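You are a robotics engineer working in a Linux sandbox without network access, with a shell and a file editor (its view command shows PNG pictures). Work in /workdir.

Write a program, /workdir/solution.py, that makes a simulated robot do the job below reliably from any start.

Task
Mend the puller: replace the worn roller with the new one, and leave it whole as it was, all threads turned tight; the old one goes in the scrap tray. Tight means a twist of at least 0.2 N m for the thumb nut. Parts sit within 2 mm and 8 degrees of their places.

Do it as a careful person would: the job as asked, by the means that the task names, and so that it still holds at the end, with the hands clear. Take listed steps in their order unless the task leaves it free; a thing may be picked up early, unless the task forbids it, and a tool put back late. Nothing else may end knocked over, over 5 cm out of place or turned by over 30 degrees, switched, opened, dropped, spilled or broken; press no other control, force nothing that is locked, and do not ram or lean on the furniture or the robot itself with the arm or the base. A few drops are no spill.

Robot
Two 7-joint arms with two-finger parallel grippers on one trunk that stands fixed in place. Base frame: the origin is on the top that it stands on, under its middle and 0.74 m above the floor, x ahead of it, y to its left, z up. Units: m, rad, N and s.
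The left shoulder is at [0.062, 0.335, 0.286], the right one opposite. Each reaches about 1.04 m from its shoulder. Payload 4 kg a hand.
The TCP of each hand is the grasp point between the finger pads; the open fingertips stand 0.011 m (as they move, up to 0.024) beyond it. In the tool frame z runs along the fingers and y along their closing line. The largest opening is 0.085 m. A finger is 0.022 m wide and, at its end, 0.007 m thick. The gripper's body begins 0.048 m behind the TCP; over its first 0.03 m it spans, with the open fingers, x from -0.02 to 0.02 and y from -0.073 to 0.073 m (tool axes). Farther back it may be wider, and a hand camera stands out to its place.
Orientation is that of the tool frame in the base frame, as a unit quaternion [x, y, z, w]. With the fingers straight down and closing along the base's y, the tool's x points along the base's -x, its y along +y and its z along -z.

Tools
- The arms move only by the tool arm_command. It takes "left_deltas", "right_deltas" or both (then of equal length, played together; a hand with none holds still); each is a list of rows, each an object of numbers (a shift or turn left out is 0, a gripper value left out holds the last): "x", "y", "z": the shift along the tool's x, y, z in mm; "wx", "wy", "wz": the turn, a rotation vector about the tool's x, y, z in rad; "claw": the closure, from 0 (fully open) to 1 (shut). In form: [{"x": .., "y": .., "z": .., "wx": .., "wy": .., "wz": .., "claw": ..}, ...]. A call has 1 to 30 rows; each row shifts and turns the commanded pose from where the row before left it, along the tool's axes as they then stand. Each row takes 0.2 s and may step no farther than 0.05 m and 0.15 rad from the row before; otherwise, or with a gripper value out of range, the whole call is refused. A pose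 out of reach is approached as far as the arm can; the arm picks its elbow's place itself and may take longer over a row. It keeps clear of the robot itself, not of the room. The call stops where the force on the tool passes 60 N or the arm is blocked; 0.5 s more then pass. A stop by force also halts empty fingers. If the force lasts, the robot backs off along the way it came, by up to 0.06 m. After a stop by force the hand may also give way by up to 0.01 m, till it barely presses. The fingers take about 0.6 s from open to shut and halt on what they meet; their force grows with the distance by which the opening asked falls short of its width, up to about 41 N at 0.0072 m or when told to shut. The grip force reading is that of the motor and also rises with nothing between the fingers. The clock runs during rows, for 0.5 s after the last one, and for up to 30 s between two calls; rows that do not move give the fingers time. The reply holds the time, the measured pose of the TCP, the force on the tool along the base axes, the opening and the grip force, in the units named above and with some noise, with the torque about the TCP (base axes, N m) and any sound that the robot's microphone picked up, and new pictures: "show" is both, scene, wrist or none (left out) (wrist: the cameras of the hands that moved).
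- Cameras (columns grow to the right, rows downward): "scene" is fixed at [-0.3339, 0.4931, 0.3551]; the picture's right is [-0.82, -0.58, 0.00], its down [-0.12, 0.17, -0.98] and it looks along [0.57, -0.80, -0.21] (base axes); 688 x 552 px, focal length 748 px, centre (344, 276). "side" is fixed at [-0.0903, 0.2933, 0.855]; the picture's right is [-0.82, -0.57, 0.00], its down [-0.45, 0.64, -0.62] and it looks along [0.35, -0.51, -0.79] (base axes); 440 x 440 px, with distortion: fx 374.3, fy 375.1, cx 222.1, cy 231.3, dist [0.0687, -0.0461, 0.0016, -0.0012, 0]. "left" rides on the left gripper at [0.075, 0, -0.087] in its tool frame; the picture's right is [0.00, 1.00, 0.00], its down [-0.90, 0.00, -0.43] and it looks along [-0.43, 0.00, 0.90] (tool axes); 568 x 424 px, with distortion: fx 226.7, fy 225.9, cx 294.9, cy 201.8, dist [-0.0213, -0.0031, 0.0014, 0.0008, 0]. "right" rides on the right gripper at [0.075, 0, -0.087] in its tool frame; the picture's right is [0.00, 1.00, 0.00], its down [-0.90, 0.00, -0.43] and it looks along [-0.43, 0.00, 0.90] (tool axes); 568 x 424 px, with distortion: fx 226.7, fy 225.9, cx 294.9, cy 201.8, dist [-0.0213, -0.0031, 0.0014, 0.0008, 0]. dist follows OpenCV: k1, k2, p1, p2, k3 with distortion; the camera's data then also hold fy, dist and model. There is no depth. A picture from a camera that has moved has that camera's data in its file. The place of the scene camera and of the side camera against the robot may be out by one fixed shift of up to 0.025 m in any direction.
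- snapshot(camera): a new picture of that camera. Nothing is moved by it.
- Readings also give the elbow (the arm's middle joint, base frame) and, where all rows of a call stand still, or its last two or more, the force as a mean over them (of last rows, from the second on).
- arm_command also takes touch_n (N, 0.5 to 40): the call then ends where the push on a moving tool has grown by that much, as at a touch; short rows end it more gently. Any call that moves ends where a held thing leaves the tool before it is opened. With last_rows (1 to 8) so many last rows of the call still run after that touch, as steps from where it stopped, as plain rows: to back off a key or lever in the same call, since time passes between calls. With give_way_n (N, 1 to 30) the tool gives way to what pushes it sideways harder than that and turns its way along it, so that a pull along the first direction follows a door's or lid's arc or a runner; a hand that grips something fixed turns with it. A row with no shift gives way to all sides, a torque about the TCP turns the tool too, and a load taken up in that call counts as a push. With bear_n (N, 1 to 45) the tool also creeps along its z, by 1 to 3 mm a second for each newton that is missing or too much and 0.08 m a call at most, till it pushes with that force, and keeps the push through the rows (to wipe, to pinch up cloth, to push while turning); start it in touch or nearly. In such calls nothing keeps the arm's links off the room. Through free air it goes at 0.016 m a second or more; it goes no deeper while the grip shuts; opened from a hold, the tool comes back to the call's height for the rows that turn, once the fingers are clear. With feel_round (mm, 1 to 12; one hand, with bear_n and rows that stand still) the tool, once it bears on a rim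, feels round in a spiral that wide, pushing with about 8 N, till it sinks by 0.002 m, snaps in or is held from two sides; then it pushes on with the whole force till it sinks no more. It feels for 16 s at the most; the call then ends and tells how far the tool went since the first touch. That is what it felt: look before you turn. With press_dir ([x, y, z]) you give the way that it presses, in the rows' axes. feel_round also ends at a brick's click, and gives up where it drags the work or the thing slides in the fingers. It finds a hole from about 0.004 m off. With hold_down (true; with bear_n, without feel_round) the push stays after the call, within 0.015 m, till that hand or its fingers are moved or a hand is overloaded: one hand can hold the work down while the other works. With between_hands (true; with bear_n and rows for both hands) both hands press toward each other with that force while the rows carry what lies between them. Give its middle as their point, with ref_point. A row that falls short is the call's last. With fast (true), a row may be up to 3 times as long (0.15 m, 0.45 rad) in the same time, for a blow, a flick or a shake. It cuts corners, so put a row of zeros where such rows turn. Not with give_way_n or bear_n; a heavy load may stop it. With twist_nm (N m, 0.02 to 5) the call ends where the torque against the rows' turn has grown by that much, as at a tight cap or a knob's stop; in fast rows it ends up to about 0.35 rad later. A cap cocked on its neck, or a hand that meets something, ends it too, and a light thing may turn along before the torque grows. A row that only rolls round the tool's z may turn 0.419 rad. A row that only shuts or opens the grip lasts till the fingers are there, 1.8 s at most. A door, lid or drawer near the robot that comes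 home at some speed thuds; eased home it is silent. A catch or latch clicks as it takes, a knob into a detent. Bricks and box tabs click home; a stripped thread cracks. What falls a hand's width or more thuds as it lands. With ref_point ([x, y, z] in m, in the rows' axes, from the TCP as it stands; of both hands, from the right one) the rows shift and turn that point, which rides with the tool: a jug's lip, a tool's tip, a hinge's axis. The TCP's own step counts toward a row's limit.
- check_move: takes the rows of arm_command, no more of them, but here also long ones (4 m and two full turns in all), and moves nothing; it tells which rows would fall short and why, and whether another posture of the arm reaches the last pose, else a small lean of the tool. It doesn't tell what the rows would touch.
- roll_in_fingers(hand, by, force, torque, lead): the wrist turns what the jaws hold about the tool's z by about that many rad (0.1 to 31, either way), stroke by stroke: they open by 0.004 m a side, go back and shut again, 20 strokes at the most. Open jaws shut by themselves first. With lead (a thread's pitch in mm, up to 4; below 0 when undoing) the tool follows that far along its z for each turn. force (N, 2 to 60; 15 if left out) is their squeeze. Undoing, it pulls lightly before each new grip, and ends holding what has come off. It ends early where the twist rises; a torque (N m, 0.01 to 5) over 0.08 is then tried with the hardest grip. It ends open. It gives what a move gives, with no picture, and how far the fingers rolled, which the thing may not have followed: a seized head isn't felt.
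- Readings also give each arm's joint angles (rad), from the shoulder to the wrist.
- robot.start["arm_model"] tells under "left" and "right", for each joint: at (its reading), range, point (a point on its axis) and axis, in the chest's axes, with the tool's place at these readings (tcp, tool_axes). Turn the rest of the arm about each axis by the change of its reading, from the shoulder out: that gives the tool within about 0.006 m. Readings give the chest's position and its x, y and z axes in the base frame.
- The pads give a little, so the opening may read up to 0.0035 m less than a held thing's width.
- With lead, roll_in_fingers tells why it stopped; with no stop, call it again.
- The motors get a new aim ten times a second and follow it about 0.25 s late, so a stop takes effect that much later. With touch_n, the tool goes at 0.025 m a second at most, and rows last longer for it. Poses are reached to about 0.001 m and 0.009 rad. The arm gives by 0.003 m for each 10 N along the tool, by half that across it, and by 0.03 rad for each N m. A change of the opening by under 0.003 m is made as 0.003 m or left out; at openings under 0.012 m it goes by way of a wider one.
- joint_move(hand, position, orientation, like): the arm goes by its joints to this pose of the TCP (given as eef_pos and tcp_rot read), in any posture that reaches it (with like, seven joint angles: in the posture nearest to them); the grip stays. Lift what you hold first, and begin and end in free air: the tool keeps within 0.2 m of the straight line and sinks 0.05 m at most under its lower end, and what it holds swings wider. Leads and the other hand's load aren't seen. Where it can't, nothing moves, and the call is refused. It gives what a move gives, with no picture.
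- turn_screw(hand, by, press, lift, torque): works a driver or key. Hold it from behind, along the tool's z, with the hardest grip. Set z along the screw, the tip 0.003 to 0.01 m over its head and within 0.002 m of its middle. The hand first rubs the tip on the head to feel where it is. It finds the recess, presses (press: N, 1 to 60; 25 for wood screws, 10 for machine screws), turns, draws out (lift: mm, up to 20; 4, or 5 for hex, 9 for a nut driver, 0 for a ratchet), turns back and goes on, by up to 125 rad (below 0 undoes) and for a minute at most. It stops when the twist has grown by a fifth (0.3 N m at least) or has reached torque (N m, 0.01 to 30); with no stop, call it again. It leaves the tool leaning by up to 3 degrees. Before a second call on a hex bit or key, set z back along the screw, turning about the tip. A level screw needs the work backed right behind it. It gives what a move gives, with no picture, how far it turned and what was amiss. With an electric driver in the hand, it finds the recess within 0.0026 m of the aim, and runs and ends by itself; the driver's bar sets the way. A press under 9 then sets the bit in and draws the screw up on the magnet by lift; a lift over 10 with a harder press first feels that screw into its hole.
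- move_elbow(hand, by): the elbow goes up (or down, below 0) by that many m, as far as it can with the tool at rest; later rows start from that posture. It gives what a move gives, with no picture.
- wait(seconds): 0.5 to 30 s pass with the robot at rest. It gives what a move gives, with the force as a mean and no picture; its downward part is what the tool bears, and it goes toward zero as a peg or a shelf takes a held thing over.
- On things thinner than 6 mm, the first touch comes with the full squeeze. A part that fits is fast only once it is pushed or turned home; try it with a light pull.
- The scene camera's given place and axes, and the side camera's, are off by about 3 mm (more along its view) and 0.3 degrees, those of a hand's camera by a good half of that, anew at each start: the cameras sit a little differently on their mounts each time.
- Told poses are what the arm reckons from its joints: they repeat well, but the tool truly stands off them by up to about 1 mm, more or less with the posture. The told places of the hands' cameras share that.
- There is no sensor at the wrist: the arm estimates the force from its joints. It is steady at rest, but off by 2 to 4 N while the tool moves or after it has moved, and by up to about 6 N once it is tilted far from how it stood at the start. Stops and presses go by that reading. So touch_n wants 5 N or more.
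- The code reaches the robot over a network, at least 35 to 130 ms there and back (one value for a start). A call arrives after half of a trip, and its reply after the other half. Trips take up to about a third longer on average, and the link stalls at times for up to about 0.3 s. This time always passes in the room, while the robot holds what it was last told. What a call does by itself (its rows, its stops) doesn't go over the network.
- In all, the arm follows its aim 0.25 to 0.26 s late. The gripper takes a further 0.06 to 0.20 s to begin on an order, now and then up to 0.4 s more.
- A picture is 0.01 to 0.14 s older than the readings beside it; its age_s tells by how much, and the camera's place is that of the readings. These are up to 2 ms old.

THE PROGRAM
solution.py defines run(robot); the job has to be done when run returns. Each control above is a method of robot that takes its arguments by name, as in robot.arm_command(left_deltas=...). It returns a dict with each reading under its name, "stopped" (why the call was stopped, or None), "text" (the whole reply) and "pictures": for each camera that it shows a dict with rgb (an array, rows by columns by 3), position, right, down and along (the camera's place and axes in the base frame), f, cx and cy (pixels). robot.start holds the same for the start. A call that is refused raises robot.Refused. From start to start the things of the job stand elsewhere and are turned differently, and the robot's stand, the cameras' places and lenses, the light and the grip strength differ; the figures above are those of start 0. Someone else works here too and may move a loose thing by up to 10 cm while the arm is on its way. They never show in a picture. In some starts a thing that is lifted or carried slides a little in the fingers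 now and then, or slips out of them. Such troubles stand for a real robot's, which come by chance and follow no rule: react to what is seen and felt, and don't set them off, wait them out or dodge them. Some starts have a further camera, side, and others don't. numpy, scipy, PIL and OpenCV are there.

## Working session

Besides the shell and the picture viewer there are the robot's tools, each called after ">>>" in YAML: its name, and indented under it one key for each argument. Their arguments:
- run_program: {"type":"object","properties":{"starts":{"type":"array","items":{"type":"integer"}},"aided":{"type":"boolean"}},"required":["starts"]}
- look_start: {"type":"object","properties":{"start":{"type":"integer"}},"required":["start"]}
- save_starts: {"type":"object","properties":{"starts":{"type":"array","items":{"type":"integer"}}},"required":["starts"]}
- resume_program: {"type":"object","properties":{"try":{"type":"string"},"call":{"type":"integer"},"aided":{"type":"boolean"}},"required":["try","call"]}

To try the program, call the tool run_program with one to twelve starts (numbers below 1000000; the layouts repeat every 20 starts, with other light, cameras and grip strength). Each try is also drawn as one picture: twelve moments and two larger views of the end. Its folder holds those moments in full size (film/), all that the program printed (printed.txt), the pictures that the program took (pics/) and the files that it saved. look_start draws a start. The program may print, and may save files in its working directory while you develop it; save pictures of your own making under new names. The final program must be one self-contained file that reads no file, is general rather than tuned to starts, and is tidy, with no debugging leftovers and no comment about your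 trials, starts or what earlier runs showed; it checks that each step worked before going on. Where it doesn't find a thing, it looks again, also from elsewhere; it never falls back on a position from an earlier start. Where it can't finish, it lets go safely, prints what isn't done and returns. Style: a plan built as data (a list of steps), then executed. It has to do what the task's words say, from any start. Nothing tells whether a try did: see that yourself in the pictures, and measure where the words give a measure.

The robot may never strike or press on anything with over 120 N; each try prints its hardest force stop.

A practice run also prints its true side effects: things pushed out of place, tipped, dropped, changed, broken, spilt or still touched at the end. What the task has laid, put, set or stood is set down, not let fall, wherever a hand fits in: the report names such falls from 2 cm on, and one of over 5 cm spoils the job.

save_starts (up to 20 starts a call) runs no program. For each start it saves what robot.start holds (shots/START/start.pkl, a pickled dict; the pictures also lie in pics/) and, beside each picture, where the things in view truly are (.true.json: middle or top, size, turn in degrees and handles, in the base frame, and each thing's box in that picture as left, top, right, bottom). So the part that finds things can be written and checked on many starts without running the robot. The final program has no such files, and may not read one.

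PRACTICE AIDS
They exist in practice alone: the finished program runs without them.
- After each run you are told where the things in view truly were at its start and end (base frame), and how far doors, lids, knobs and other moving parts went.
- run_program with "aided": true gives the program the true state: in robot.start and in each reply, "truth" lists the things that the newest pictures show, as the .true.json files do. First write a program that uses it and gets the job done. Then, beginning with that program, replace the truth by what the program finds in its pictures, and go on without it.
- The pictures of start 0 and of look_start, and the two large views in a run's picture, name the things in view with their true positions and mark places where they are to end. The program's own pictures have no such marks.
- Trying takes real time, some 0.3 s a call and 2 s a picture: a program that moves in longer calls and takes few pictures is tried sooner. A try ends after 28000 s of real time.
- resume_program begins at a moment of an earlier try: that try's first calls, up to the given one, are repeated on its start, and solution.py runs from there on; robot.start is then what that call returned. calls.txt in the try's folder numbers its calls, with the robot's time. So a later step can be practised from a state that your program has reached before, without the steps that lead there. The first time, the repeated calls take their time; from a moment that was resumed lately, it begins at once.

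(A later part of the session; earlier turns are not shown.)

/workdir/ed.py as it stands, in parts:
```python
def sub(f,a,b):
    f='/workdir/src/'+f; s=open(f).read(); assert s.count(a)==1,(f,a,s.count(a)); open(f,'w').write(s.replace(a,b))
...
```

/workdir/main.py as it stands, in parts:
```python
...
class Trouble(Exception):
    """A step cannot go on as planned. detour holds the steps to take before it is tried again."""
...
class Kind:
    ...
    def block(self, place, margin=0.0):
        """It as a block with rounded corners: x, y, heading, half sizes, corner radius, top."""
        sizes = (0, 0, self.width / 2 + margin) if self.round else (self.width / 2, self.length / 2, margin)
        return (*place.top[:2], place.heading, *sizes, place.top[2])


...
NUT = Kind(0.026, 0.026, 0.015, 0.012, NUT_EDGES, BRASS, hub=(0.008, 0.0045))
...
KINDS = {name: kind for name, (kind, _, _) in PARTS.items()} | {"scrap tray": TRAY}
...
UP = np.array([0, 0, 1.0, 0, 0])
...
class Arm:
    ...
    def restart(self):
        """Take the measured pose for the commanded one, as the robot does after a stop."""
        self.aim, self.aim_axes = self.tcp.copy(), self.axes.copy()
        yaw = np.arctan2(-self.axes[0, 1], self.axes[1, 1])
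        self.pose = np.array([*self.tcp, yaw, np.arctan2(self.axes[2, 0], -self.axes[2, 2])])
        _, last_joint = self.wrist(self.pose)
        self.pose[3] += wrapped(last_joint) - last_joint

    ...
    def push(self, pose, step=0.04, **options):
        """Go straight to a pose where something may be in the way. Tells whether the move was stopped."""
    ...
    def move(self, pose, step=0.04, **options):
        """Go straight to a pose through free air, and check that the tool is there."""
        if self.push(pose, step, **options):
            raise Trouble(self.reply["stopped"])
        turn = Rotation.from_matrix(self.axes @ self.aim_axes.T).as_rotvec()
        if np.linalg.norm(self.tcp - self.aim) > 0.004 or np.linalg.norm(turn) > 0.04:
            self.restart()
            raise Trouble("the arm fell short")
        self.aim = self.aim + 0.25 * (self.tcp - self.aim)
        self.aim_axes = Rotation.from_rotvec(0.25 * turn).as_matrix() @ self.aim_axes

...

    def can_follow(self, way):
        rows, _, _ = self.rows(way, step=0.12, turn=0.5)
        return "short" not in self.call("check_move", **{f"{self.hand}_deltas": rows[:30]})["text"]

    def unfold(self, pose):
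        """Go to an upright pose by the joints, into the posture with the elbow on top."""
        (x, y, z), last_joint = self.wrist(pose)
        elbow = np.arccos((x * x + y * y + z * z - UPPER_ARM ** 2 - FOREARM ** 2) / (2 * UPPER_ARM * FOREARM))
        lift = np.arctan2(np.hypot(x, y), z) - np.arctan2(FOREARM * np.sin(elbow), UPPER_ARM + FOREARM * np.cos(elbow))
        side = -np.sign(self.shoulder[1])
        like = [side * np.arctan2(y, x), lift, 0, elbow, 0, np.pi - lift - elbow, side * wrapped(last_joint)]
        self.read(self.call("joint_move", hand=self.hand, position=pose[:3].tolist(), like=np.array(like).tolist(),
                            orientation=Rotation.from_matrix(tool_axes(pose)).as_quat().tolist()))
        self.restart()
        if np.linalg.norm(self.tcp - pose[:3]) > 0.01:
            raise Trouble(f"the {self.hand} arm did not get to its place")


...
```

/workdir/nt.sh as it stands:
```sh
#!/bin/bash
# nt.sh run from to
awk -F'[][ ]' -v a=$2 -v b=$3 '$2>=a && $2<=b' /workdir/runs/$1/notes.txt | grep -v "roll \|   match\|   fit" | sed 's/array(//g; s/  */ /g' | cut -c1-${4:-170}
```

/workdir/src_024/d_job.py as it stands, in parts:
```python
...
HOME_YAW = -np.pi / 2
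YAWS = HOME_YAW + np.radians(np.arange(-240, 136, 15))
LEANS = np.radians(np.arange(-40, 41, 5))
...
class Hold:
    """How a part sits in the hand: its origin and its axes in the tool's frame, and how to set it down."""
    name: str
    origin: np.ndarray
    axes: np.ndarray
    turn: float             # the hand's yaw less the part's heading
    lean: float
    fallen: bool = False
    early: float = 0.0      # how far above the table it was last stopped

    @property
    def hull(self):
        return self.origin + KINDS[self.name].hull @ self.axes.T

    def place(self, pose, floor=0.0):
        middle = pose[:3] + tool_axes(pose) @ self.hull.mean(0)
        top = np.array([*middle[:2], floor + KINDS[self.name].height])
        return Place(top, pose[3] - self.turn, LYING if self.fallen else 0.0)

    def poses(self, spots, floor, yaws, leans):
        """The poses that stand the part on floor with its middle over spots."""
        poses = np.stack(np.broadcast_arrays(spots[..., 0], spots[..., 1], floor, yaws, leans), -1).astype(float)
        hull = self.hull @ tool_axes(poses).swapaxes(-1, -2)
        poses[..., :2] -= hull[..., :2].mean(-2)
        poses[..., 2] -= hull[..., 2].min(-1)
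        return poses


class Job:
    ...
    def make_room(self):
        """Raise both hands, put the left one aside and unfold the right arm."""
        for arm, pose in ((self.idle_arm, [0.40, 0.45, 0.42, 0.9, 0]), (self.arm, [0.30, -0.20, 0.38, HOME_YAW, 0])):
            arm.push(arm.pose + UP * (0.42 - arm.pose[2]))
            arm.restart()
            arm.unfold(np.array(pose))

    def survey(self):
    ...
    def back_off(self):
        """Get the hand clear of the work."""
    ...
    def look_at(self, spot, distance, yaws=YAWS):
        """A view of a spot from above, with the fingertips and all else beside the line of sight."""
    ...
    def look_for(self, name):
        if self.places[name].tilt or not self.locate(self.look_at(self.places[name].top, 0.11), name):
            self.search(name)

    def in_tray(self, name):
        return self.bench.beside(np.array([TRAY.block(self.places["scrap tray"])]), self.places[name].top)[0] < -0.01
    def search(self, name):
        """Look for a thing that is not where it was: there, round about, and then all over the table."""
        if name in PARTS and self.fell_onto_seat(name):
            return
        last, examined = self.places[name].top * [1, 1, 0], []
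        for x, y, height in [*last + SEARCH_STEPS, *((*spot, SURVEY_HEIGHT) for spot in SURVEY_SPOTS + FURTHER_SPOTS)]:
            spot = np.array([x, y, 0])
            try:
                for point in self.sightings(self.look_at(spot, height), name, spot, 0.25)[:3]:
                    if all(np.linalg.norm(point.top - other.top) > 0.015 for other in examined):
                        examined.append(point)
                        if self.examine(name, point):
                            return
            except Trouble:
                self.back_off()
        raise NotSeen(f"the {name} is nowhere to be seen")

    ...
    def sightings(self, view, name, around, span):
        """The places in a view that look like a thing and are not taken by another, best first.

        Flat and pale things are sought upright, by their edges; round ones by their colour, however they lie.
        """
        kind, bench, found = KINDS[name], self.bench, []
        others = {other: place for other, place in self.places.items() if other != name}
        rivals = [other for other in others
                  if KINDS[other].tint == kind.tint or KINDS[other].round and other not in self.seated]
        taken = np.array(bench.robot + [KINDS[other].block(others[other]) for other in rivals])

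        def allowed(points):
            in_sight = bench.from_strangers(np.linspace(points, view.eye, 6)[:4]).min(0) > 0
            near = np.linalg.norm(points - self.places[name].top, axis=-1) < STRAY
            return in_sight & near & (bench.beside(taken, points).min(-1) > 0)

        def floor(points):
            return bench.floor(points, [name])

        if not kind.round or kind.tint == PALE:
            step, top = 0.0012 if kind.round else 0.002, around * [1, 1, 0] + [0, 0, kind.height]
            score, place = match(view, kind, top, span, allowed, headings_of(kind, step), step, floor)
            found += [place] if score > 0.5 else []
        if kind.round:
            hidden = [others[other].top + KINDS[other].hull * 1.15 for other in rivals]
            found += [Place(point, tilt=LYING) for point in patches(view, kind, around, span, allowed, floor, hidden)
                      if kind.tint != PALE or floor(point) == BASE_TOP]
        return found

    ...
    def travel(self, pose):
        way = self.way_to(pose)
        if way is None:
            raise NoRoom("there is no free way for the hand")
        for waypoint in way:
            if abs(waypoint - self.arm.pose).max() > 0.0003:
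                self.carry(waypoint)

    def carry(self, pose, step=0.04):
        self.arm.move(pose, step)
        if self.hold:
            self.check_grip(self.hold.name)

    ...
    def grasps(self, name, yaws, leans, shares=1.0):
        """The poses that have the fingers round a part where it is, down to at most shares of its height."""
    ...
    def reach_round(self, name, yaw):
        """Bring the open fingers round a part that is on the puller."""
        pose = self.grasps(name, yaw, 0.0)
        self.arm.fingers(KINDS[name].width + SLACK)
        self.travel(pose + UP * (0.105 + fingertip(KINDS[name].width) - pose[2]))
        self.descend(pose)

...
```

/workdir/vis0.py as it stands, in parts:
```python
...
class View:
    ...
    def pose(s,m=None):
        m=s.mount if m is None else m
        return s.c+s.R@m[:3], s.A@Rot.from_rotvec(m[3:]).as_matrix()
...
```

```bash
cd /workdir && python3 - <<'E'
from ed import *
sub(D,'''        rivals = [other for other in others
                  if KINDS[other].tint == kind.tint or KINDS[other].round and other not in self.seated]
        taken = np.array(bench.robot + [KINDS[other].block(others[other]) for other in rivals])
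''','''        rivals = [other for other in others
                  if KINDS[other].tint == kind.tint or KINDS[other].round and other not in self.seated]
        taken = np.array(bench.robot + [KINDS[other].block(others[other]) for other in rivals if KINDS[other].round])
''')
sub(D,'''            found += [place] if score > 0.5 else []''','''            found += [place] if score > (0.55 if kind.round else 0.5) else []''')
sub(D,'''                for point in self.sightings(self.look_at(spot, height), name, spot, 0.25)[:3]:
                    if all(''','''                points = self.sightings(self.look_at(spot, height), name, spot, 0.25)[:3]
                for point in sorted(points, key=lambda point: np.linalg.norm((point.top - last)[:2]) > 0.015):
                    if all(''')
sub(D,'''        for arm, pose in ((self.idle_arm, [0.40, 0.45, 0.42, 0.9, 0]), (self.arm, [0.30, -0.20, 0.38, HOME_YAW, 0])):
            arm.push(arm.pose + UP * (0.42 - arm.pose[2]))
            arm.restart()
            arm.unfold(np.array(pose))
''','''        self.idle_arm.unfold(ASIDE)
        self.arm.unfold(READY)
''')
sub(D,'''        """Raise both hands, put the left one aside and unfold the right arm."""''','''        """Put the left hand aside and unfold the right arm."""''')
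sub(D,'''YAWS = HOME_YAW +''','''READY, ASIDE = np.array([0.30, -0.20, 0.38, HOME_YAW, 0]), np.array([0.40, 0.45, 0.42, 0.9, 0])
YAWS = HOME_YAW +''')
sub(C,'''        """Go to an upright pose by the joints, into the posture with the elbow on top."""
''','''        """Rise well clear, then go to an upright pose by the joints, into the posture with the elbow on top."""
        self.push(self.pose + UP * (0.42 - self.pose[2]))
''')
sub(C,'''    def can_follow(self, way):''','''    @property
    def twisted(self):
        """Whether the arm has wandered into a posture with its upper arm, forearm or wrist flipped."""
        _, _, upper_arm, _, forearm, wrist, _ = self.reply[f"{self.hand}_joint angles"]
        return abs(upper_arm) > 2.2 or abs(forearm) > 2.0 or wrist < 0

    def can_follow(self, way):''')
sub(D,'''    def carry(self, pose, step=0.04):''','''    def untwist(self):
        """Bring the empty arm back to its usual posture if it has left it; failing that, it goes on as it is."""
        if self.arm.twisted and not self.hold and self.bench.gap is not None:
            try:
                self.travel(READY)
                self.arm.unfold(READY)
            except Trouble:
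                self.back_off()

    def carry(self, pose, step=0.04):''')
sub(D,'''        pose = self.grasps(name, yaw, 0.0)
        self.arm.fingers''','''        pose = self.grasps(name, yaw, 0.0)
        self.untwist()
        self.arm.fingers''')
sub(D,'''                self.search(name)
            if name in self.seated and KINDS[name] is NUT:''','''                self.search(name)
            self.untwist()
            if name in self.seated and KINDS[name] is NUT:''')
sub(D," and not self.hold and self.bench.gap is not None:",":")
sub(C,'''        if self.push(pose, step, **options):
            raise Trouble(self.reply["stopped"])
        turn = Rotation.from_matrix(self.axes @ self.aim_axes.T).as_rotvec()
        if np.linalg.norm(self.tcp - self.aim) > 0.004 or np.linalg.norm(turn) > 0.04:
            self.restart()
            raise Trouble("the arm fell short")
        self.aim = self.aim + 0.25 * (self.tcp - self.aim)
''','''        length = np.linalg.norm((pose - self.pose)[:3])
        if self.push(pose, step, **options):
            raise Trouble(self.reply["stopped"])
        miss, turn = np.linalg.norm(self.tcp - self.aim), Rotation.from_matrix(self.axes @ self.aim_axes.T).as_rotvec()
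        if miss > 0.004 + 0.015 * length or np.linalg.norm(turn) > 0.04:
            self.restart()
            raise Trouble("the arm fell short")
        self.aim = self.aim + (0.25 if miss < 0.002 else 0.8) * (self.tcp - self.aim)
''')
E
grep -n "heights = np.arange" src/d_job.py; ./nt.sh 024_start256 58 310 170 | grep -v "best\|sightings\|STEP" | head -50
```

```text
486:        heights = np.arange(min(start[2], pose[2]), 0.36, 0.01)
[60 t174] SLIP right thumb nut [232.7 -36.5 51. ] op 0.0
[60 t174] push [233. -36.7 25.8] off [-0.3 0.2 25.2] F [-1.9, -1.8, 2.2]
[60 t174] TROUBLE the right thumb nut is not between the fingers
[73 t186] posture ([205.2, -25.1, 15. ]), [0., 0.])) [('thumb nut', [0.205, -0.025, 0.008], 52.0, 0)]
[78 t211] locate right thumb nut True [205.4 -25.7 15. ] truth [205. -25. 8.] yaw 52.0 tilt 0
[80 t213] locate right thumb nut True [205.3 -25.4 15. ] truth [205. -25. 8.] yaw 52.0 tilt 0
[82 t216] hold right thumb nut [ 2.9 0. 16.7] lean 35 op 0.0259 grip 41.8
[88 t228] push [338.1 224. 26. ] off [-0.1 0.6 0.8] F [-1.3, -2.0, 5.6]
[91 t231] locate right thumb nut True [350.1 224.4 15. ] truth [351. 225. 8.] yaw -69.0 tilt 0
[93 t232] TEXT right hand would fall short: row 6, 7, 8 (row 6: joint 7 at its end (1 is at the shoulder); short by 0.002 m and 0.436 rad; another posture of the arm reac
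[98 t236] locate right thumb nut True [350.7 224.9 15. ] truth [351. 225. 8.] yaw -69.0 tilt 0
[100 t238] locate right thumb nut True [350.3 225. 15. ] truth [351. 225. 8.] yaw -69.0 tilt 0
[102 t240] hold right thumb nut [ 0.2 0. 11.7] lean 0 op 0.0264 grip 41.9
[106 t244] STOP stopped in row 4 (right hand): the held thing left the tool; the commanded pose is now the measured one [216.4 196.8 91.2]
[106 t244] TROUBLE stopped in row 4 (right hand): the held thing left the tool; the commanded pose is now the measured one
[121 t261] posture ([285.2, 84. , 15. ]), [ 0., 180.])) [('thumb nut', [0.286, 0.084, 0.008], 92.0, 180)]
[123 t278] TEXT right hand would fall short: row 10, 11, 12, 13, 14 (row 10: joint 6, 7 at its end (1 is at the shoulder); short by 0.002 m and 0.471 rad; another posture
[124 t278] TEXT right hand would fall short: row 10, 11, 12, 13 (row 10: joint 6, 7 at its end (1 is at the shoulder); short by 0.001 m and 0.436 rad; another posture of 
[125 t278] TEXT right hand would fall short: row 10, 11, 12, 13 (row 10: joint 6, 7 at its end (1 is at the shoulder); short by 0.001 m and 0.401 rad; another posture of 
[129 t283] STOP stopped in row 6 (right hand): the force on the tool changed by as much as was asked; the commanded pose now lies on the row's line, as far along as t [27
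[129 t283] TROUBLE stopped in row 6 (right hand): the force on the tool changed by as much as was asked; the commanded pose now lies on the row's line, as far along as th
[143 t301] posture ([285.1, 84.1, 15. ]), [ 0., 180.])) [('thumb nut', [0.286, 0.084, 0.008], 92.0, 180)]
[145 t320] TEXT right hand would fall short: row 9, 10, 11, 12, 13 (row 9: joint 6, 7 at its end (1 is at the shoulder); short by 0.002 m and 0.384 rad; another posture o
[146 t320] TEXT right hand would fall short: row 9, 10, 11, 12 (row 9: joint 6, 7 at its end (1 is at the shoulder); short by 0.002 m and 0.349 rad; another posture of th
[147 t320] TEXT right hand would fall short: row 9, 10, 11, 12 (row 9: joint 6, 7 at its end (1 is at the shoulder); short by 0.002 m and 0.367 rad; another posture of th
[152 t329] hold right thumb nut [-4.9 -0. 28.1] lean 25 op 0.0257 grip 41.5
[158 t338] push [216.6 197. 26.5] off [0.1 0.6 1. ] F [-2.2, -1.9, 3.9]
[169 t349] TEXT right hand would fall short: row 5, 6, 7, 8, 9 (row 5: joint 6, 7 at its end (1 is at the shoulder); short by 0.001 m and 0.436 rad; another posture of th
[172 t352] posture ([224.2, 197.3, 15. ]), [ 0., 180.])) [('thumb nut', [0.225, 0.198, 0.008], 107.0, 180)]
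[178 t379] hold right thumb nut [ 8.6 0. 27.4] lean 45 op 0.0269 grip 41.8
[184 t391] push [206. 232.9 25.1] off [0.8 0.5 0.6] F [0.2, -1.1, 4.6]
[201 t416] posture ([207.2, 248. , 26. ]), [90.4, 90. ])) [('thumb nut', [0.208, 0.249, 0.013], 180.0, 90)]
[210 t445] hold right thumb nut [ 1.1 -7.5 15. ] lean -20 op 0.0149 grip 41.8
[218 t456] push [217.9 199.9 26.3] off [ 0.4 -0.1 1.2] F [-1.7, -2.0, 4.7]
[235 t475] posture ([215.7, 196.6, 26. ]), [135., 90.])) [('thumb nut', [0.216, 0.197, 0.013], -135.0, 90)]
[244 t496] hold right thumb nut [ 0.4 -7.5 12.3] lean 0 op 0.0149 grip 41.9
[249 t503] push [350. 196.6 24. ] off [-0.1 0.1 1.2] F [-1.3, -0.9, 4.5]
[266 t525] posture ([350.2, 196.8, 26. ]), [179.4, 90. ])) [('thumb nut', [0.351, 0.197, 0.013], -90.0, 90)]
[272 t539] TROUBLE the right thumb nut is not between the fingers
[289 t565] posture ([358.2, 262.9, 15. ]), [0., 0.])) [('thumb nut', [0.359, 0.263, 0.008], 139.0, 0)]
[295 t594] locate right thumb nut True [358.6 262.8 15. ] truth [359. 263. 8.] yaw 139.0 tilt 0
[297 t595] locate right thumb nut True [357.7 263.9 15. ] truth [359. 263. 8.] yaw 139.0 tilt 0
[299 t598] hold right thumb nut [-1. 0. 11.3] lean 0 op 0.0259 grip 41.7
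[305 t610] push [188.7 215.7 25.3] off [0.2 0.4 1. ] F [-1.1, -1.6, 5.2]
[308 t613] locate right thumb nut True [188.8 215.6 15. ] truth [189. 216. 8.] yaw -101.0 tilt 0
```

```bash
cd /workdir && ./nt.sh 024_start243 143 162 170 | grep -v "sightings\|STEP"; ./nt.sh 024_start243 268 540 170 | grep -v "best\|sightings\|STEP" | head -50
```

```text
[145 t347] SLIP left thumb nut [317.7 159.6 130.2] op 0.0
[145 t347] TROUBLE slip
[148 t349] best [317.7 134.6 220. ] [-90. 0.] of 612
[152 t352] best [260.2 86.9 129.2] [-120. 0.] of 520
[156 t356] best [259.2 130.3 129.2] [-240. 0.] of 272
[158 t361] posture ([269.4, 110.7, 40. ]), [61.3, 90. ])) [('thumb nut', [0.27, 0.111, 0.027], -28.0, 90)]
[159 t381] TROUBLE there is no room for the hand
[162 t383] best [143. 44. 23.2] [-90. 0.] of 3495
[268 t555] STOP stopped in row 15 (right hand): the force on the tool changed by as much as was asked; the commanded pose now lies on the row's line, as far along as [269
[268 t555] push [269.5 110.9 59.9] off [-0.3 -0.1 3.6] F [0.5, 1.6, 2.8]
[270 t558] STOP stopped in row 7 (right hand): the force on the tool changed by as much as was asked; the commanded pose now lies on the row's line, as far along as t [27
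[270 t558] push [269.5 135.9 60.5] off [ 0.8 -10.4 3.2] F [0.5, -0.3, 2.3]
[270 t558] TROUBLE there is no room for the hand
[283 t573] posture ([270.9, 122.1, 40. ]), [61.2, 90. ])) [('thumb nut', [0.271, 0.122, 0.027], -28.0, 90)]
[289 t591] STOP stopped in row 15 (right hand): the force on the tool changed by as much as was asked; the commanded pose now lies on the row's line, as far along as [270
[289 t591] push [270.9 122.1 59.9] off [-0.6 -0.3 3.8] F [-1.1, -0.2, 1.9]
[291 t595] push [317.1 141.2 60.7] off [-0.5 0.3 3. ] F [-3.7, -1.0, 8.2]
[291 t595] TROUBLE there is no room for the hand
[304 t615] posture ([313.5, 140.3, 40. ]), [61.5, 90. ])) [('thumb nut', [0.315, 0.141, 0.027], -29.0, 90)]
[311 t649] hold left thumb nut [ 7.4 -0. 12.5] lean 0 op 0.0269 grip 41.7
[316 t659] STOP stopped in row 10 (right hand): the force on the tool changed by as much as was asked; the commanded pose now lies on the row's line, as far along as [187
[316 t659] push [188. -72.9 24.2] off [-0.3 0.7 1.4] F [-0.8, -0.3, 1.2]
[328 t671] posture ([187.8, -71.9, 26. ]), [89., 90.])) [('thumb nut', [0.188, -0.071, 0.013], 0.0, 90)]
[334 t687] hold left thumb nut [ 3. 0. 15.7] lean 45 op 0.0269 grip 41.9
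[338 t692] TEXT heard: thud
[339 t693] SLIP left thumb nut [252.7 40.9 127. ] op 0.0
[339 t693] TROUBLE slip
[353 t708] posture None [('worn roller', [0.24, 0.09, 0.029], -90.0, 0)]
[365 t740] posture ([ 80.6, -85.7, 15. ]), [ 0., 180.])) [('thumb nut', [0.081, -0.085, 0.008], -167.0, 180)]
[371 t766] hold left thumb nut [ 8.5 0. 26.6] lean 45 op 0.0269 grip 41.3
[377 t778] push [125. 152.6 24.6] off [0.1 0.5 0.6] F [0.4, 2.8, -1.0]
[389 t793] posture ([125.6, 167.1, 26. ]), [91.2, 90. ])) [('thumb nut', [0.126, 0.168, 0.013], -179.0, 90)]
[398 t827] hold left thumb nut [ 7.7 0. 11.4] lean 0 op 0.0269 grip 41.9
[404 t837] push [323. -91.2 23.1] off [0.3 1.1 1.3] F [-0.1, 1.0, 3.7]
[416 t850] posture ([322.5, -90.1, 26. ]), [89.3, 90. ])) [('thumb nut', [0.323, -0.09, 0.013], -180.0, 90)]
[421 t864] hold left thumb nut [ 7.3 -0. 11.9] lean 0 op 0.0269 grip 42.6
[425 t870] push [323. -90.8 23.7] off [0.4 0.4 1.1] F [-0.2, 0.1, 4.3]
[437 t882] posture ([323.5, -90.7, 26. ]), [89.8, 90. ])) [('thumb nut', [0.324, -0.09, 0.013], -180.0, 90)]
[442 t898] hold left thumb nut [ 8. 0. 12.1] lean 0 op 0.0269 grip 41.7
[447 t903] SLIP left thumb nut [322.7 -91.3 50. ] op 0.0
[447 t903] push [323. -91.5 23.8] off [-0.3 0.2 26.2] F [-0.4, 0.8, 4.6]
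[447 t903] TROUBLE the left thumb nut is not between the fingers
[460 t919] posture ([324.8, -90.6, 26. ]), [89.6, 90. ])) [('thumb nut', [0.326, -0.091, 0.013], -180.0, 90)]
[465 t936] hold left thumb nut [-7.8 -0. 11.6] lean 0 op 0.0269 grip 41.5
[471 t949] push [161. 215.3 23.3] off [ 0.6 -0.1 1.2] F [0.7, 1.4, 1.6]
[487 t969] posture ([161.8, 214.6, 26. ]), [271.5, 90. ])) [('thumb nut', [0.162, 0.215, 0.013], 0.0, 90)]
[496 t999] hold left thumb nut [-7. -0. 12.5] lean 0 op 0.0269 grip 41.6
[497 t1000] STOP stopped in row 4 (right hand): the held thing left the tool; the commanded pose is now the measured one [161.5 215.3 55.5]
[497 t1000] TROUBLE stopped in row 4 (right hand): the held thing left the tool; the commanded pose is now the measured one
[514 t1023] posture ([155.2, 236.4, 15. ]), [0., 0.])) [('thumb nut', [0.156, 0.237, 0.008], -58.0, 0)]
[522 t1044] locate left thumb nut True [154.9 236.4 15. ] truth [156. 237. 8.] yaw -58.0 tilt 0
[524 t1047] locate left thumb nut True [154.9 236.4 15. ] truth [156. 237. 8.] yaw -58.0 tilt 0
[526 t1049] hold left thumb nut [ 0.8 -0. 12. ] lean 0 op 0.0265 grip 41.5
[534 t1065] push [242.6 205.4 26. ] off [0.5 0.1 1.2] F [-1.0, -1.1, 3.0]
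[537 t1068] locate left thumb nut True [242.5 205.5 15. ] truth [243. 206. 8.] yaw 97.0 tilt 0
```

```bash
cd /workdir && ls && wc -l src/*.py && awk 'length>120 {print FILENAME": "FNR}' src/[a-d]*.py; cat build.py; cat mock.py
```

```text
benches.pkl
bg
build.py
cases.pkl
dataset.py
drawb.py
ed.py
exp
kin.py
lib0.py
main.py
main_old.py
mast.py
mk_benches.py
mock.py
montage.py
movers.py
nt.sh
off.py
off2.py
ov.py
pic.py
pics
rp.py
runs
shots
show.py
slides.py
solution.py
src
src_014
src_019
src_020
src_021
src_022
src_024
start0
summ.py
surveys.pkl
t_ask.py
t_ask2.py
t_b.py
t_cases.py
t_el.py
t_flip.py
t_gp.py
t_hold.py
t_leak.py
t_lean.py
t_loc.py
t_map.py
t_p.py
t_post.py
t_r.py
t_s.py
t_seat.py
t_x.py
t_y.py
tr.py
v
vis0.py
zoom.py
  256 src/a_shapes.py
  205 src/b_vision.py
  249 src/c_arm.py
  829 src/d_job.py
   93 src/z_dev.py
 1632 total
import sys,glob
main=''.join(open(f).read() for f in sorted(glob.glob('/workdir/src/[a-y]_*.py')))
open('/workdir/main.py','w').write(main)
args=[a for a in sys.argv[1:] if not a.endswith('.py')]; extra=''.join(open(a).read() for a in sys.argv[1:] if a.endswith('.py'))
if args[0]=='final': open('/workdir/solution.py','w').write(main)
else:
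    rep=None if len(args)<2 else (f'/workdir/runs/{args[1]}/log.pkl',int(args[2]))
    open('/workdir/solution.py','w').write(main+f'\nREPLAY={rep!r}\n'+open('/workdir/src/z_dev.py').read()+'\n'+extra)
"""Planning-only mock: poses are integrated, perception is replaced by the truth."""
import pickle,sys,time,numpy as np,main as M,drawb
from scipy.spatial.transform import Rotation as Rot
ST=pickle.load(open('shots/0/start.pkl','rb'))
class Robot:
    class Refused(Exception): pass
    def __init__(s):
        s.start=ST; s.p=np.array([0.24,0.0,0.15]); s.R=M.tool_axes([0,0,0,M.HOME_YAW,0]); s.op=0.085; s.job=None; s.trace=[]
    def rep(s,**k):
        return dict(right_eef_pos=s.p.tolist(),right_tcp_rot=Rot.from_matrix(s.R).as_quat(),right_opening=s.op,right_moment=[0,0,0],right_force=[0,0,0],stopped=None,text='ok',**k)
    def arm_command(s,right_deltas,**k):
        assert len(right_deltas)<=30
        for r in right_deltas:
            s.p=s.p+s.R@np.array([r.get(a,0) for a in 'xyz'])/1000; s.R=s.R@Rot.from_rotvec([r.get(a,0) for a in ('wx','wy','wz')]).as_matrix()
            if 'claw' in r: s.op=0.0853*(1-r['claw']) if r['claw']<1 else M.KINDS[s.name].width
            s.trace.append(s.p.copy())
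        return s.rep()
    def check_move(s,right_deltas):
        p,R=s.p.copy(),s.R.copy()
        for r in right_deltas:
            p=p+R@np.array([r.get(a,0) for a in 'xyz'])/1000; R=R@Rot.from_rotvec([r.get(a,0) for a in ('wx','wy','wz')]).as_matrix()
            if np.hypot(*(p[:2]-[0.062,0.335]))<0.125 or np.hypot(*((p+R@[0.075,0,0])[:2]-[0.062,0.335]))<0.095: return dict(text='short')
        return dict(text='ok')
def job_for(v):
    r=Robot(); job=M.Job(r); job.arm.read(r.rep()); job.arm.restart(); b=job.bench; b.bare=v['bare'].copy(); t=v['truth']
    b.puller=M.Place(np.array([*t['gear cover']['centre'][:2],0]),0)
    b.places['new roller']=M.Place(np.array([*t['roller']['centre'][:2],0.03]))
    b.places['scrap tray']=M.Place(np.array([*t['scrap tray']['centre'][:2],0.028]),np.radians(t['scrap tray']['yaw']+90))
    job.seated=set(M.PARTS)-{'new roller'}; b.places.update({n:job.seat(n) for n in job.seated}); b.map_strangers()
    r.p=b.on_puller(0,0,0.125); job.arm.read(r.rep()); job.arm.restart()
    job.arm.view=lambda m:None; job.locate=lambda *a,**k:True; job.check_hold=lambda **k:None; job.middle_of_play=lambda: job.arm.pose[:2]
    return r,job
def play(k,v):
    r,job=job_for(v); im=None; t0=time.time(); info=[]
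    fo=job.first_open
    def f(poses,**kw):
        p=fo(poses,**kw); info.append((r.name,len(poses),np.degrees(p[3:]).round().tolist())); return p
    job.first_open=f
    for action,*things in M.PLAN[3:]:
        if action in("screw_tight","check_work"): continue
        r.name=things[0] if things else None
        if action=='scrap': im=drawb.draw(job.bench,str(k)); n=len(info)
        try: getattr(job,action)(*things)
        except M.Trouble as e:
            print(k,'FAIL',action,things,e); return im if im is not None else drawb.draw(job.bench,str(k)+' FAIL')
    print(k,'ok %.0fs'%(time.time()-t0),'choices',[i[1] for i in info[:10]],'roller',[i[2] for i in info if 'roller' in (i[0] or '')],'zmax %.2f'%max(p[2] for p in r.trace[:-12]))
    return im
if __name__=='__main__':
    B=pickle.load(open('benches.pkl','rb')); ks=[int(a) for a in sys.argv[1:]] or sorted(B)
    drawb.sheet([play(k,B[k]) for k in ks],'v/parked.png')
```

```bash
cd /workdir && cat src/c_arm.py
```

```text
# ---------------------------------------------------------------- moving
# A pose is [x, y, z, yaw, lean]: the fingers point down, turned by yaw and leant about their closing line.

FULL_OPENING, FINGER_WIDTH = 0.0853, 0.022
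WRIST_OFFSET, UPPER_ARM, FOREARM = 0.309, 0.4208, 0.3143
UP = np.array([0, 0, 1.0, 0, 0])
MAST = [(0, 0, 0, 0, 0, 0.055, 0.1), (-0.035, 0, 0, 0.09, 0.03, 0, 0.135), (-0.12, 0, 0, 0.1, 0, 0.025, 0.7)]


def tool_axes(poses):
    angles = np.asarray(poses)[..., 3:] + [0, np.pi]
    return Rotation.from_euler("ZY", angles.reshape(-1, 2)).as_matrix().reshape(*angles.shape[:-1], 3, 3)


def fingertip(opening):
    """How far the fingertips stand beyond the TCP; they swing forward as they close."""
    return 0.93 * np.sqrt(0.05714 ** 2 - (opening / 2 - 0.0049) ** 2) - 0.029


def hand_balls(opening):
    """The hand as balls in the tool's frame: x, y, z and radius."""
    half, tip = opening / 2, fingertip(opening)
    balls = [(x, half + 0.0035, tip - back, 0.005) for x in (-0.007, 0, 0.007) for back in (0.005, 0.015, 0.026)]
    balls += [(0, half + 0.008, tip - 0.044, 0.015), (0, half / 2 + 0.030, -0.052, 0.019), (0, 0.05, -0.072, 0.021)]
    balls += [(x, -y, z, radius) for x, y, z, radius in balls]
    balls += [(0, 0, -0.075, 0.025), (0, 0, -0.11, 0.042)] + [(0, 0, z, 0.048) for z in (-0.16, -0.21, -0.26, -0.31)]
    return np.array(balls + [(0.082, 0, -0.1, 0.028), (0.05, 0, -0.12, 0.02)])


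class Arm:
    """One arm. It keeps track of the commanded pose, which rows are relative to and which is not told."""

    def __init__(self, robot, hand):
        self.robot, self.hand = robot, hand
        joints = np.array(robot.start["arm_model"][hand]["point"]) + robot.start["chest position"]
        self.shoulder = np.array([*joints[0, :2], joints[1, 2]])
        self.read(robot.start)
        self.restart()

    def read(self, reply):
        self.reply = reply
        self.tcp = np.array(reply[f"{self.hand}_eef_pos"])
        self.axes = Rotation.from_quat(reply[f"{self.hand}_tcp_rot"]).as_matrix()
        self.opening = reply[f"{self.hand}_opening"]
        self.twist = reply[f"{self.hand}_moment"][2]

    def restart(self):
        """Take the measured pose for the commanded one, as the robot does after a stop."""
        self.aim, self.aim_axes = self.tcp.copy(), self.axes.copy()
        yaw = np.arctan2(-self.axes[0, 1], self.axes[1, 1])
        self.pose = np.array([*self.tcp, yaw, np.arctan2(self.axes[2, 0], -self.axes[2, 2])])
        _, last_joint = self.wrist(self.pose)
        self.pose[3] += wrapped(last_joint) - last_joint

    def call(self, control, **arguments):
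        try:
            return getattr(self.robot, control)(**arguments)
        except self.robot.Refused as refusal:
            raise Trouble(f"{control} was refused: {refusal}") from refusal

    def send(self, rows, **options):
        """Play rows, in as many calls as they need. Tells whether they were stopped."""
        for first in range(0, len(rows), 30):
            self.read(self.call("arm_command", **{f"{self.hand}_deltas": rows[first:first + 30]}, **options))
            if self.reply["stopped"]:
                self.restart()
                return True
        return False

    def rows(self, way, step=0.04, turn=0.14):
        """Rows through the poses of way, and where they leave the commanded pose. Shifts count in 0.1 mm."""
        rows, start, position, axes = [], self.pose, self.aim, self.aim_axes
        for end in way:
            count = int(max(np.linalg.norm((end - start)[:3]) / step, np.linalg.norm((end - start)[3:]) / turn)) + 1
            for pose in np.linspace(start, end, count + 1)[1:]:
                shift = np.round(1000 * (pose[:3] - position) @ axes, 1)
                rotation = np.round(Rotation.from_matrix(axes.T @ tool_axes(pose)).as_rotvec(), 3)
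                rows.append(dict(zip(("x", "y", "z", "wx", "wy", "wz"), map(float, (*shift, *rotation)))))
                position, axes = position + axes @ shift / 1000, axes @ Rotation.from_rotvec(rotation).as_matrix()
            start = end
        return rows, position, axes

    def push(self, pose, step=0.04, **options):
        """Go straight to a pose where something may be in the way. Tells whether the move was stopped."""
        start, (rows, position, axes) = self.pose, self.rows([pose], step)
        stopped = self.send(rows, **options)
        if not stopped:
            self.pose, self.aim, self.aim_axes = pose.copy(), position, axes
        elif "row's line" in self.reply["stopped"]:
            way = (pose - start)[:3]
            left = (position - self.tcp) @ way / (way @ way) * way
            self.pose, self.aim, self.aim_axes = pose - [*left, 0, 0], position - left, axes
        return stopped

    def move(self, pose, step=0.04, **options):
        """Go straight to a pose through free air, and check that the tool is there."""
        length = np.linalg.norm((pose - self.pose)[:3])
        if self.push(pose, step, **options):
            raise Trouble(self.reply["stopped"])
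        miss, turn = np.linalg.norm(self.tcp - self.aim), Rotation.from_matrix(self.axes @ self.aim_axes.T).as_rotvec()
        if miss > 0.004 + 0.015 * length or np.linalg.norm(turn) > 0.04:
            self.restart()
            raise Trouble("the arm fell short")
        self.aim = self.aim + (0.25 if miss < 0.002 else 0.8) * (self.tcp - self.aim)
        self.aim_axes = Rotation.from_rotvec(0.25 * turn).as_matrix() @ self.aim_axes

    def roll(self, angle, opening=None, before=0.0, after=0.0, rate=0.4, **options):
        """Set the fingers, turn about the vertical, and rise before and after that. Tells whether it was stopped."""
        count = int(abs(angle) / rate) + 1
        turn, before, after = round(-angle / count, 3), round(before, 4), round(after, 4)
        rows = [] if opening is None else [{"claw": 1 - opening / FULL_OPENING}]
        rows += [{"z": -1000 * before}] * bool(before) + [{"wz": turn}] * count + [{"z": -1000 * after}] * bool(after)
        if self.send(rows, **options):
            return True
        self.pose = self.pose + [0, 0, before + after, -turn * count, 0]
        self.aim = self.aim - self.aim_axes[:, 2] * (before + after)
        self.aim_axes = self.aim_axes @ turned(turn * count)
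        return False

    def feel_round(self):
        """Bear down on what is held and feel round till it sinks."""
        if not self.send([{"x": 0.0}] * 3, bear_n=12, feel_round=2, press_dir=(-self.axes[2]).round(3).tolist()):
            self.pose[:3], self.aim = self.tcp, self.tcp.copy()

    def rise(self, height):
        """Go up from the work, which may have held the tool off its commanded pose."""
        self.push(self.pose + UP * height, 0.02)
        if np.linalg.norm(self.tcp - self.aim) > 0.0025:
            self.restart()

    def fingers(self, opening):
        self.send([{"claw": float(np.clip(1 - opening / FULL_OPENING, 0, 1))}])

    def view(self, mount):
        self.send([{"x": 0.0}], show="wrist")
        return View(self.reply["pictures"][self.hand], self.tcp, mount)

    def wrist(self, poses):
        """From the shoulder to the wrist, and the last joint's angle with the elbow on top."""
        arm = poses[..., :3] - WRIST_OFFSET * tool_axes(poses)[..., 2] - self.shoulder
        return arm, poses[..., 3] + np.pi - np.arctan2(arm[..., 1], arm[..., 0])

    def reaches(self, poses):
        arm, last_joint = self.wrist(poses)
        length = np.linalg.norm(arm, axis=-1)
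        return (length > 0.255) & (length < 0.715) & (abs(last_joint) < 2.45) & (np.hypot(*arm[..., :2].T).T > 0.15)

    @property
    def twisted(self):
        """Whether the arm has wandered into a posture with its upper arm, forearm or wrist flipped."""
        _, _, upper_arm, _, forearm, wrist, _ = self.reply[f"{self.hand}_joint angles"]
        return abs(upper_arm) > 2.2 or abs(forearm) > 2.0 or wrist < 0

    def can_follow(self, way):
        rows, _, _ = self.rows(way, step=0.12, turn=0.5)
        return "short" not in self.call("check_move", **{f"{self.hand}_deltas": rows[:30]})["text"]

    def unfold(self, pose):
        """Rise well clear, then go to an upright pose by the joints, into the posture with the elbow on top."""
        self.push(self.pose + UP * (0.42 - self.pose[2]))
        (x, y, z), last_joint = self.wrist(pose)
        elbow = np.arccos((x * x + y * y + z * z - UPPER_ARM ** 2 - FOREARM ** 2) / (2 * UPPER_ARM * FOREARM))
        lift = np.arctan2(np.hypot(x, y), z) - np.arctan2(FOREARM * np.sin(elbow), UPPER_ARM + FOREARM * np.cos(elbow))
        side = -np.sign(self.shoulder[1])
        like = [side * np.arctan2(y, x), lift, 0, elbow, 0, np.pi - lift - elbow, side * wrapped(last_joint)]
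        self.read(self.call("joint_move", hand=self.hand, position=pose[:3].tolist(), like=np.array(like).tolist(),
                            orientation=Rotation.from_matrix(tool_axes(pose)).as_quat().tolist()))
        self.restart()
        if np.linalg.norm(self.tcp - pose[:3]) > 0.01:
            raise Trouble(f"the {self.hand} arm did not get to its place")


class Bench:
    """What is known of the table: where it is bare, where the things are, and how much room they leave."""

    CELL, CORNER = 0.003, np.array([-0.1, -0.55])

    def __init__(self, working_shoulder, idle_shoulder):
        ticks = [self.CORNER[axis] + self.CELL * np.arange(count) for axis, count in enumerate((267, 350))]
        self.points = np.stack([*np.meshgrid(*ticks, indexing="ij"), np.zeros((267, 350))], -1)
        self.bare = np.zeros((267, 350), bool)
        self.gap = None     # signed distance to whatever is neither bare table nor a known thing
        self.robot = [(*working_shoulder[:2], 0, 0, 0, 0.052, 0.4), (*idle_shoulder[:2], 0, 0, 0, 0.066, 0.6), *MAST]
        self.puller = None
        self.places = {}

    def at(self, layer, points):
        cells = np.rint((points[..., :2] - self.CORNER) / self.CELL).astype(int).clip(0, np.array(layer.shape) - 1)
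        return layer[cells[..., 0], cells[..., 1]]

    def enclosed(self):
        """The bare table together with whatever stands within it."""
        radius = 0.1 / self.CELL
        return ndimage.distance_transform_edt(ndimage.distance_transform_edt(~self.bare) < radius) > radius - 1

    def on_puller(self, x, y, z):
        return self.puller.top + turned(self.puller.heading) @ [x, y, z]

    def blocks(self, without=()):
        """The robot, the puller and the known things as blocks."""
        blocks = list(self.robot) + pieces_as_blocks(PULLER_BLOCKS, self.puller)
        for name, place in self.places.items():
            if name not in without:
                blocks += [KINDS[name].block(place)] if name in PARTS else pieces_as_blocks(TRAY_BLOCKS, place)
        return np.array(blocks)

    def floor(self, points, without=()):
        """The height of the broad known thing under each point, or of the table."""
        blocks = self.blocks(without)
        blocks = blocks[(blocks[:, 3:5].min(1) > 0.02) & (blocks[:, 6] < STUD_TOP)]
        return ((self.beside(blocks, points) < 0.002) * blocks[:, 6]).max(-1)

    @staticmethod
    def beside(blocks, points):
        """The level distance from each point to each block."""
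        x, y, heading, half_x, half_y, corner, _ = blocks.T
        offset = ((points[..., :1] - x) + 1j * (points[..., 1:2] - y)) * np.exp(-1j * heading)
        out_x, out_y = abs(offset.real) - half_x, abs(offset.imag) - half_y
        return np.hypot(out_x.clip(0), out_y.clip(0)) + np.maximum(out_x, out_y).clip(None, 0) - corner

    def map_strangers(self):
        """Whatever is not bare table, nor a known thing or its shadow, is to be kept clear of.

        So is all behind such a thing beyond the puller, where white paper may pass for bare table.
        """
        strange = ~self.bare & (self.beside(self.blocks(), self.points).min(-1) > 0.03)
        strange = ndimage.binary_opening(strange, iterations=6)
        strange |= np.maximum.accumulate(strange & (self.points[..., 0] > self.puller.top[0] + 0.1))
        self.gap = self.CELL * (ndimage.distance_transform_edt(~strange) - ndimage.distance_transform_edt(strange))

    def from_strangers(self, points):
        """Strange things are taken to be 0.28 m high, and from 0.11 m up to lean away from the robot as leaflets do."""
        nearer = points - (points[..., 2:] - 0.11).clip(0) * [0.5, 0, 0]
        return np.max([self.at(self.gap, points), self.at(self.gap, nearer), points[..., 2] - 0.28], axis=0)

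    def clearance(self, points, without=()):
        """The distance from points in the air to the nearest thing on the table."""
        blocks = self.blocks(without)
        beside, above = self.beside(blocks, points), points[..., 2:] - blocks[:, 6]
        known = np.where((beside > 0) & (above > 0), np.hypot(beside, above), np.maximum(beside, above)).min(-1)
        return np.minimum(known, self.from_strangers(points))

    def room(self, poses, balls, without=()):
        """The least distance between anything on the table and balls that ride on the tool, for each pose."""
        points = poses[:, None, :3] + balls[:, :3] @ tool_axes(poses).swapaxes(1, 2)
        table = np.where(balls[:, 3] > 0.01, points[..., 2], np.inf)
        return (np.minimum(self.clearance(points, without), table) - balls[:, 3]).min(-1)
```

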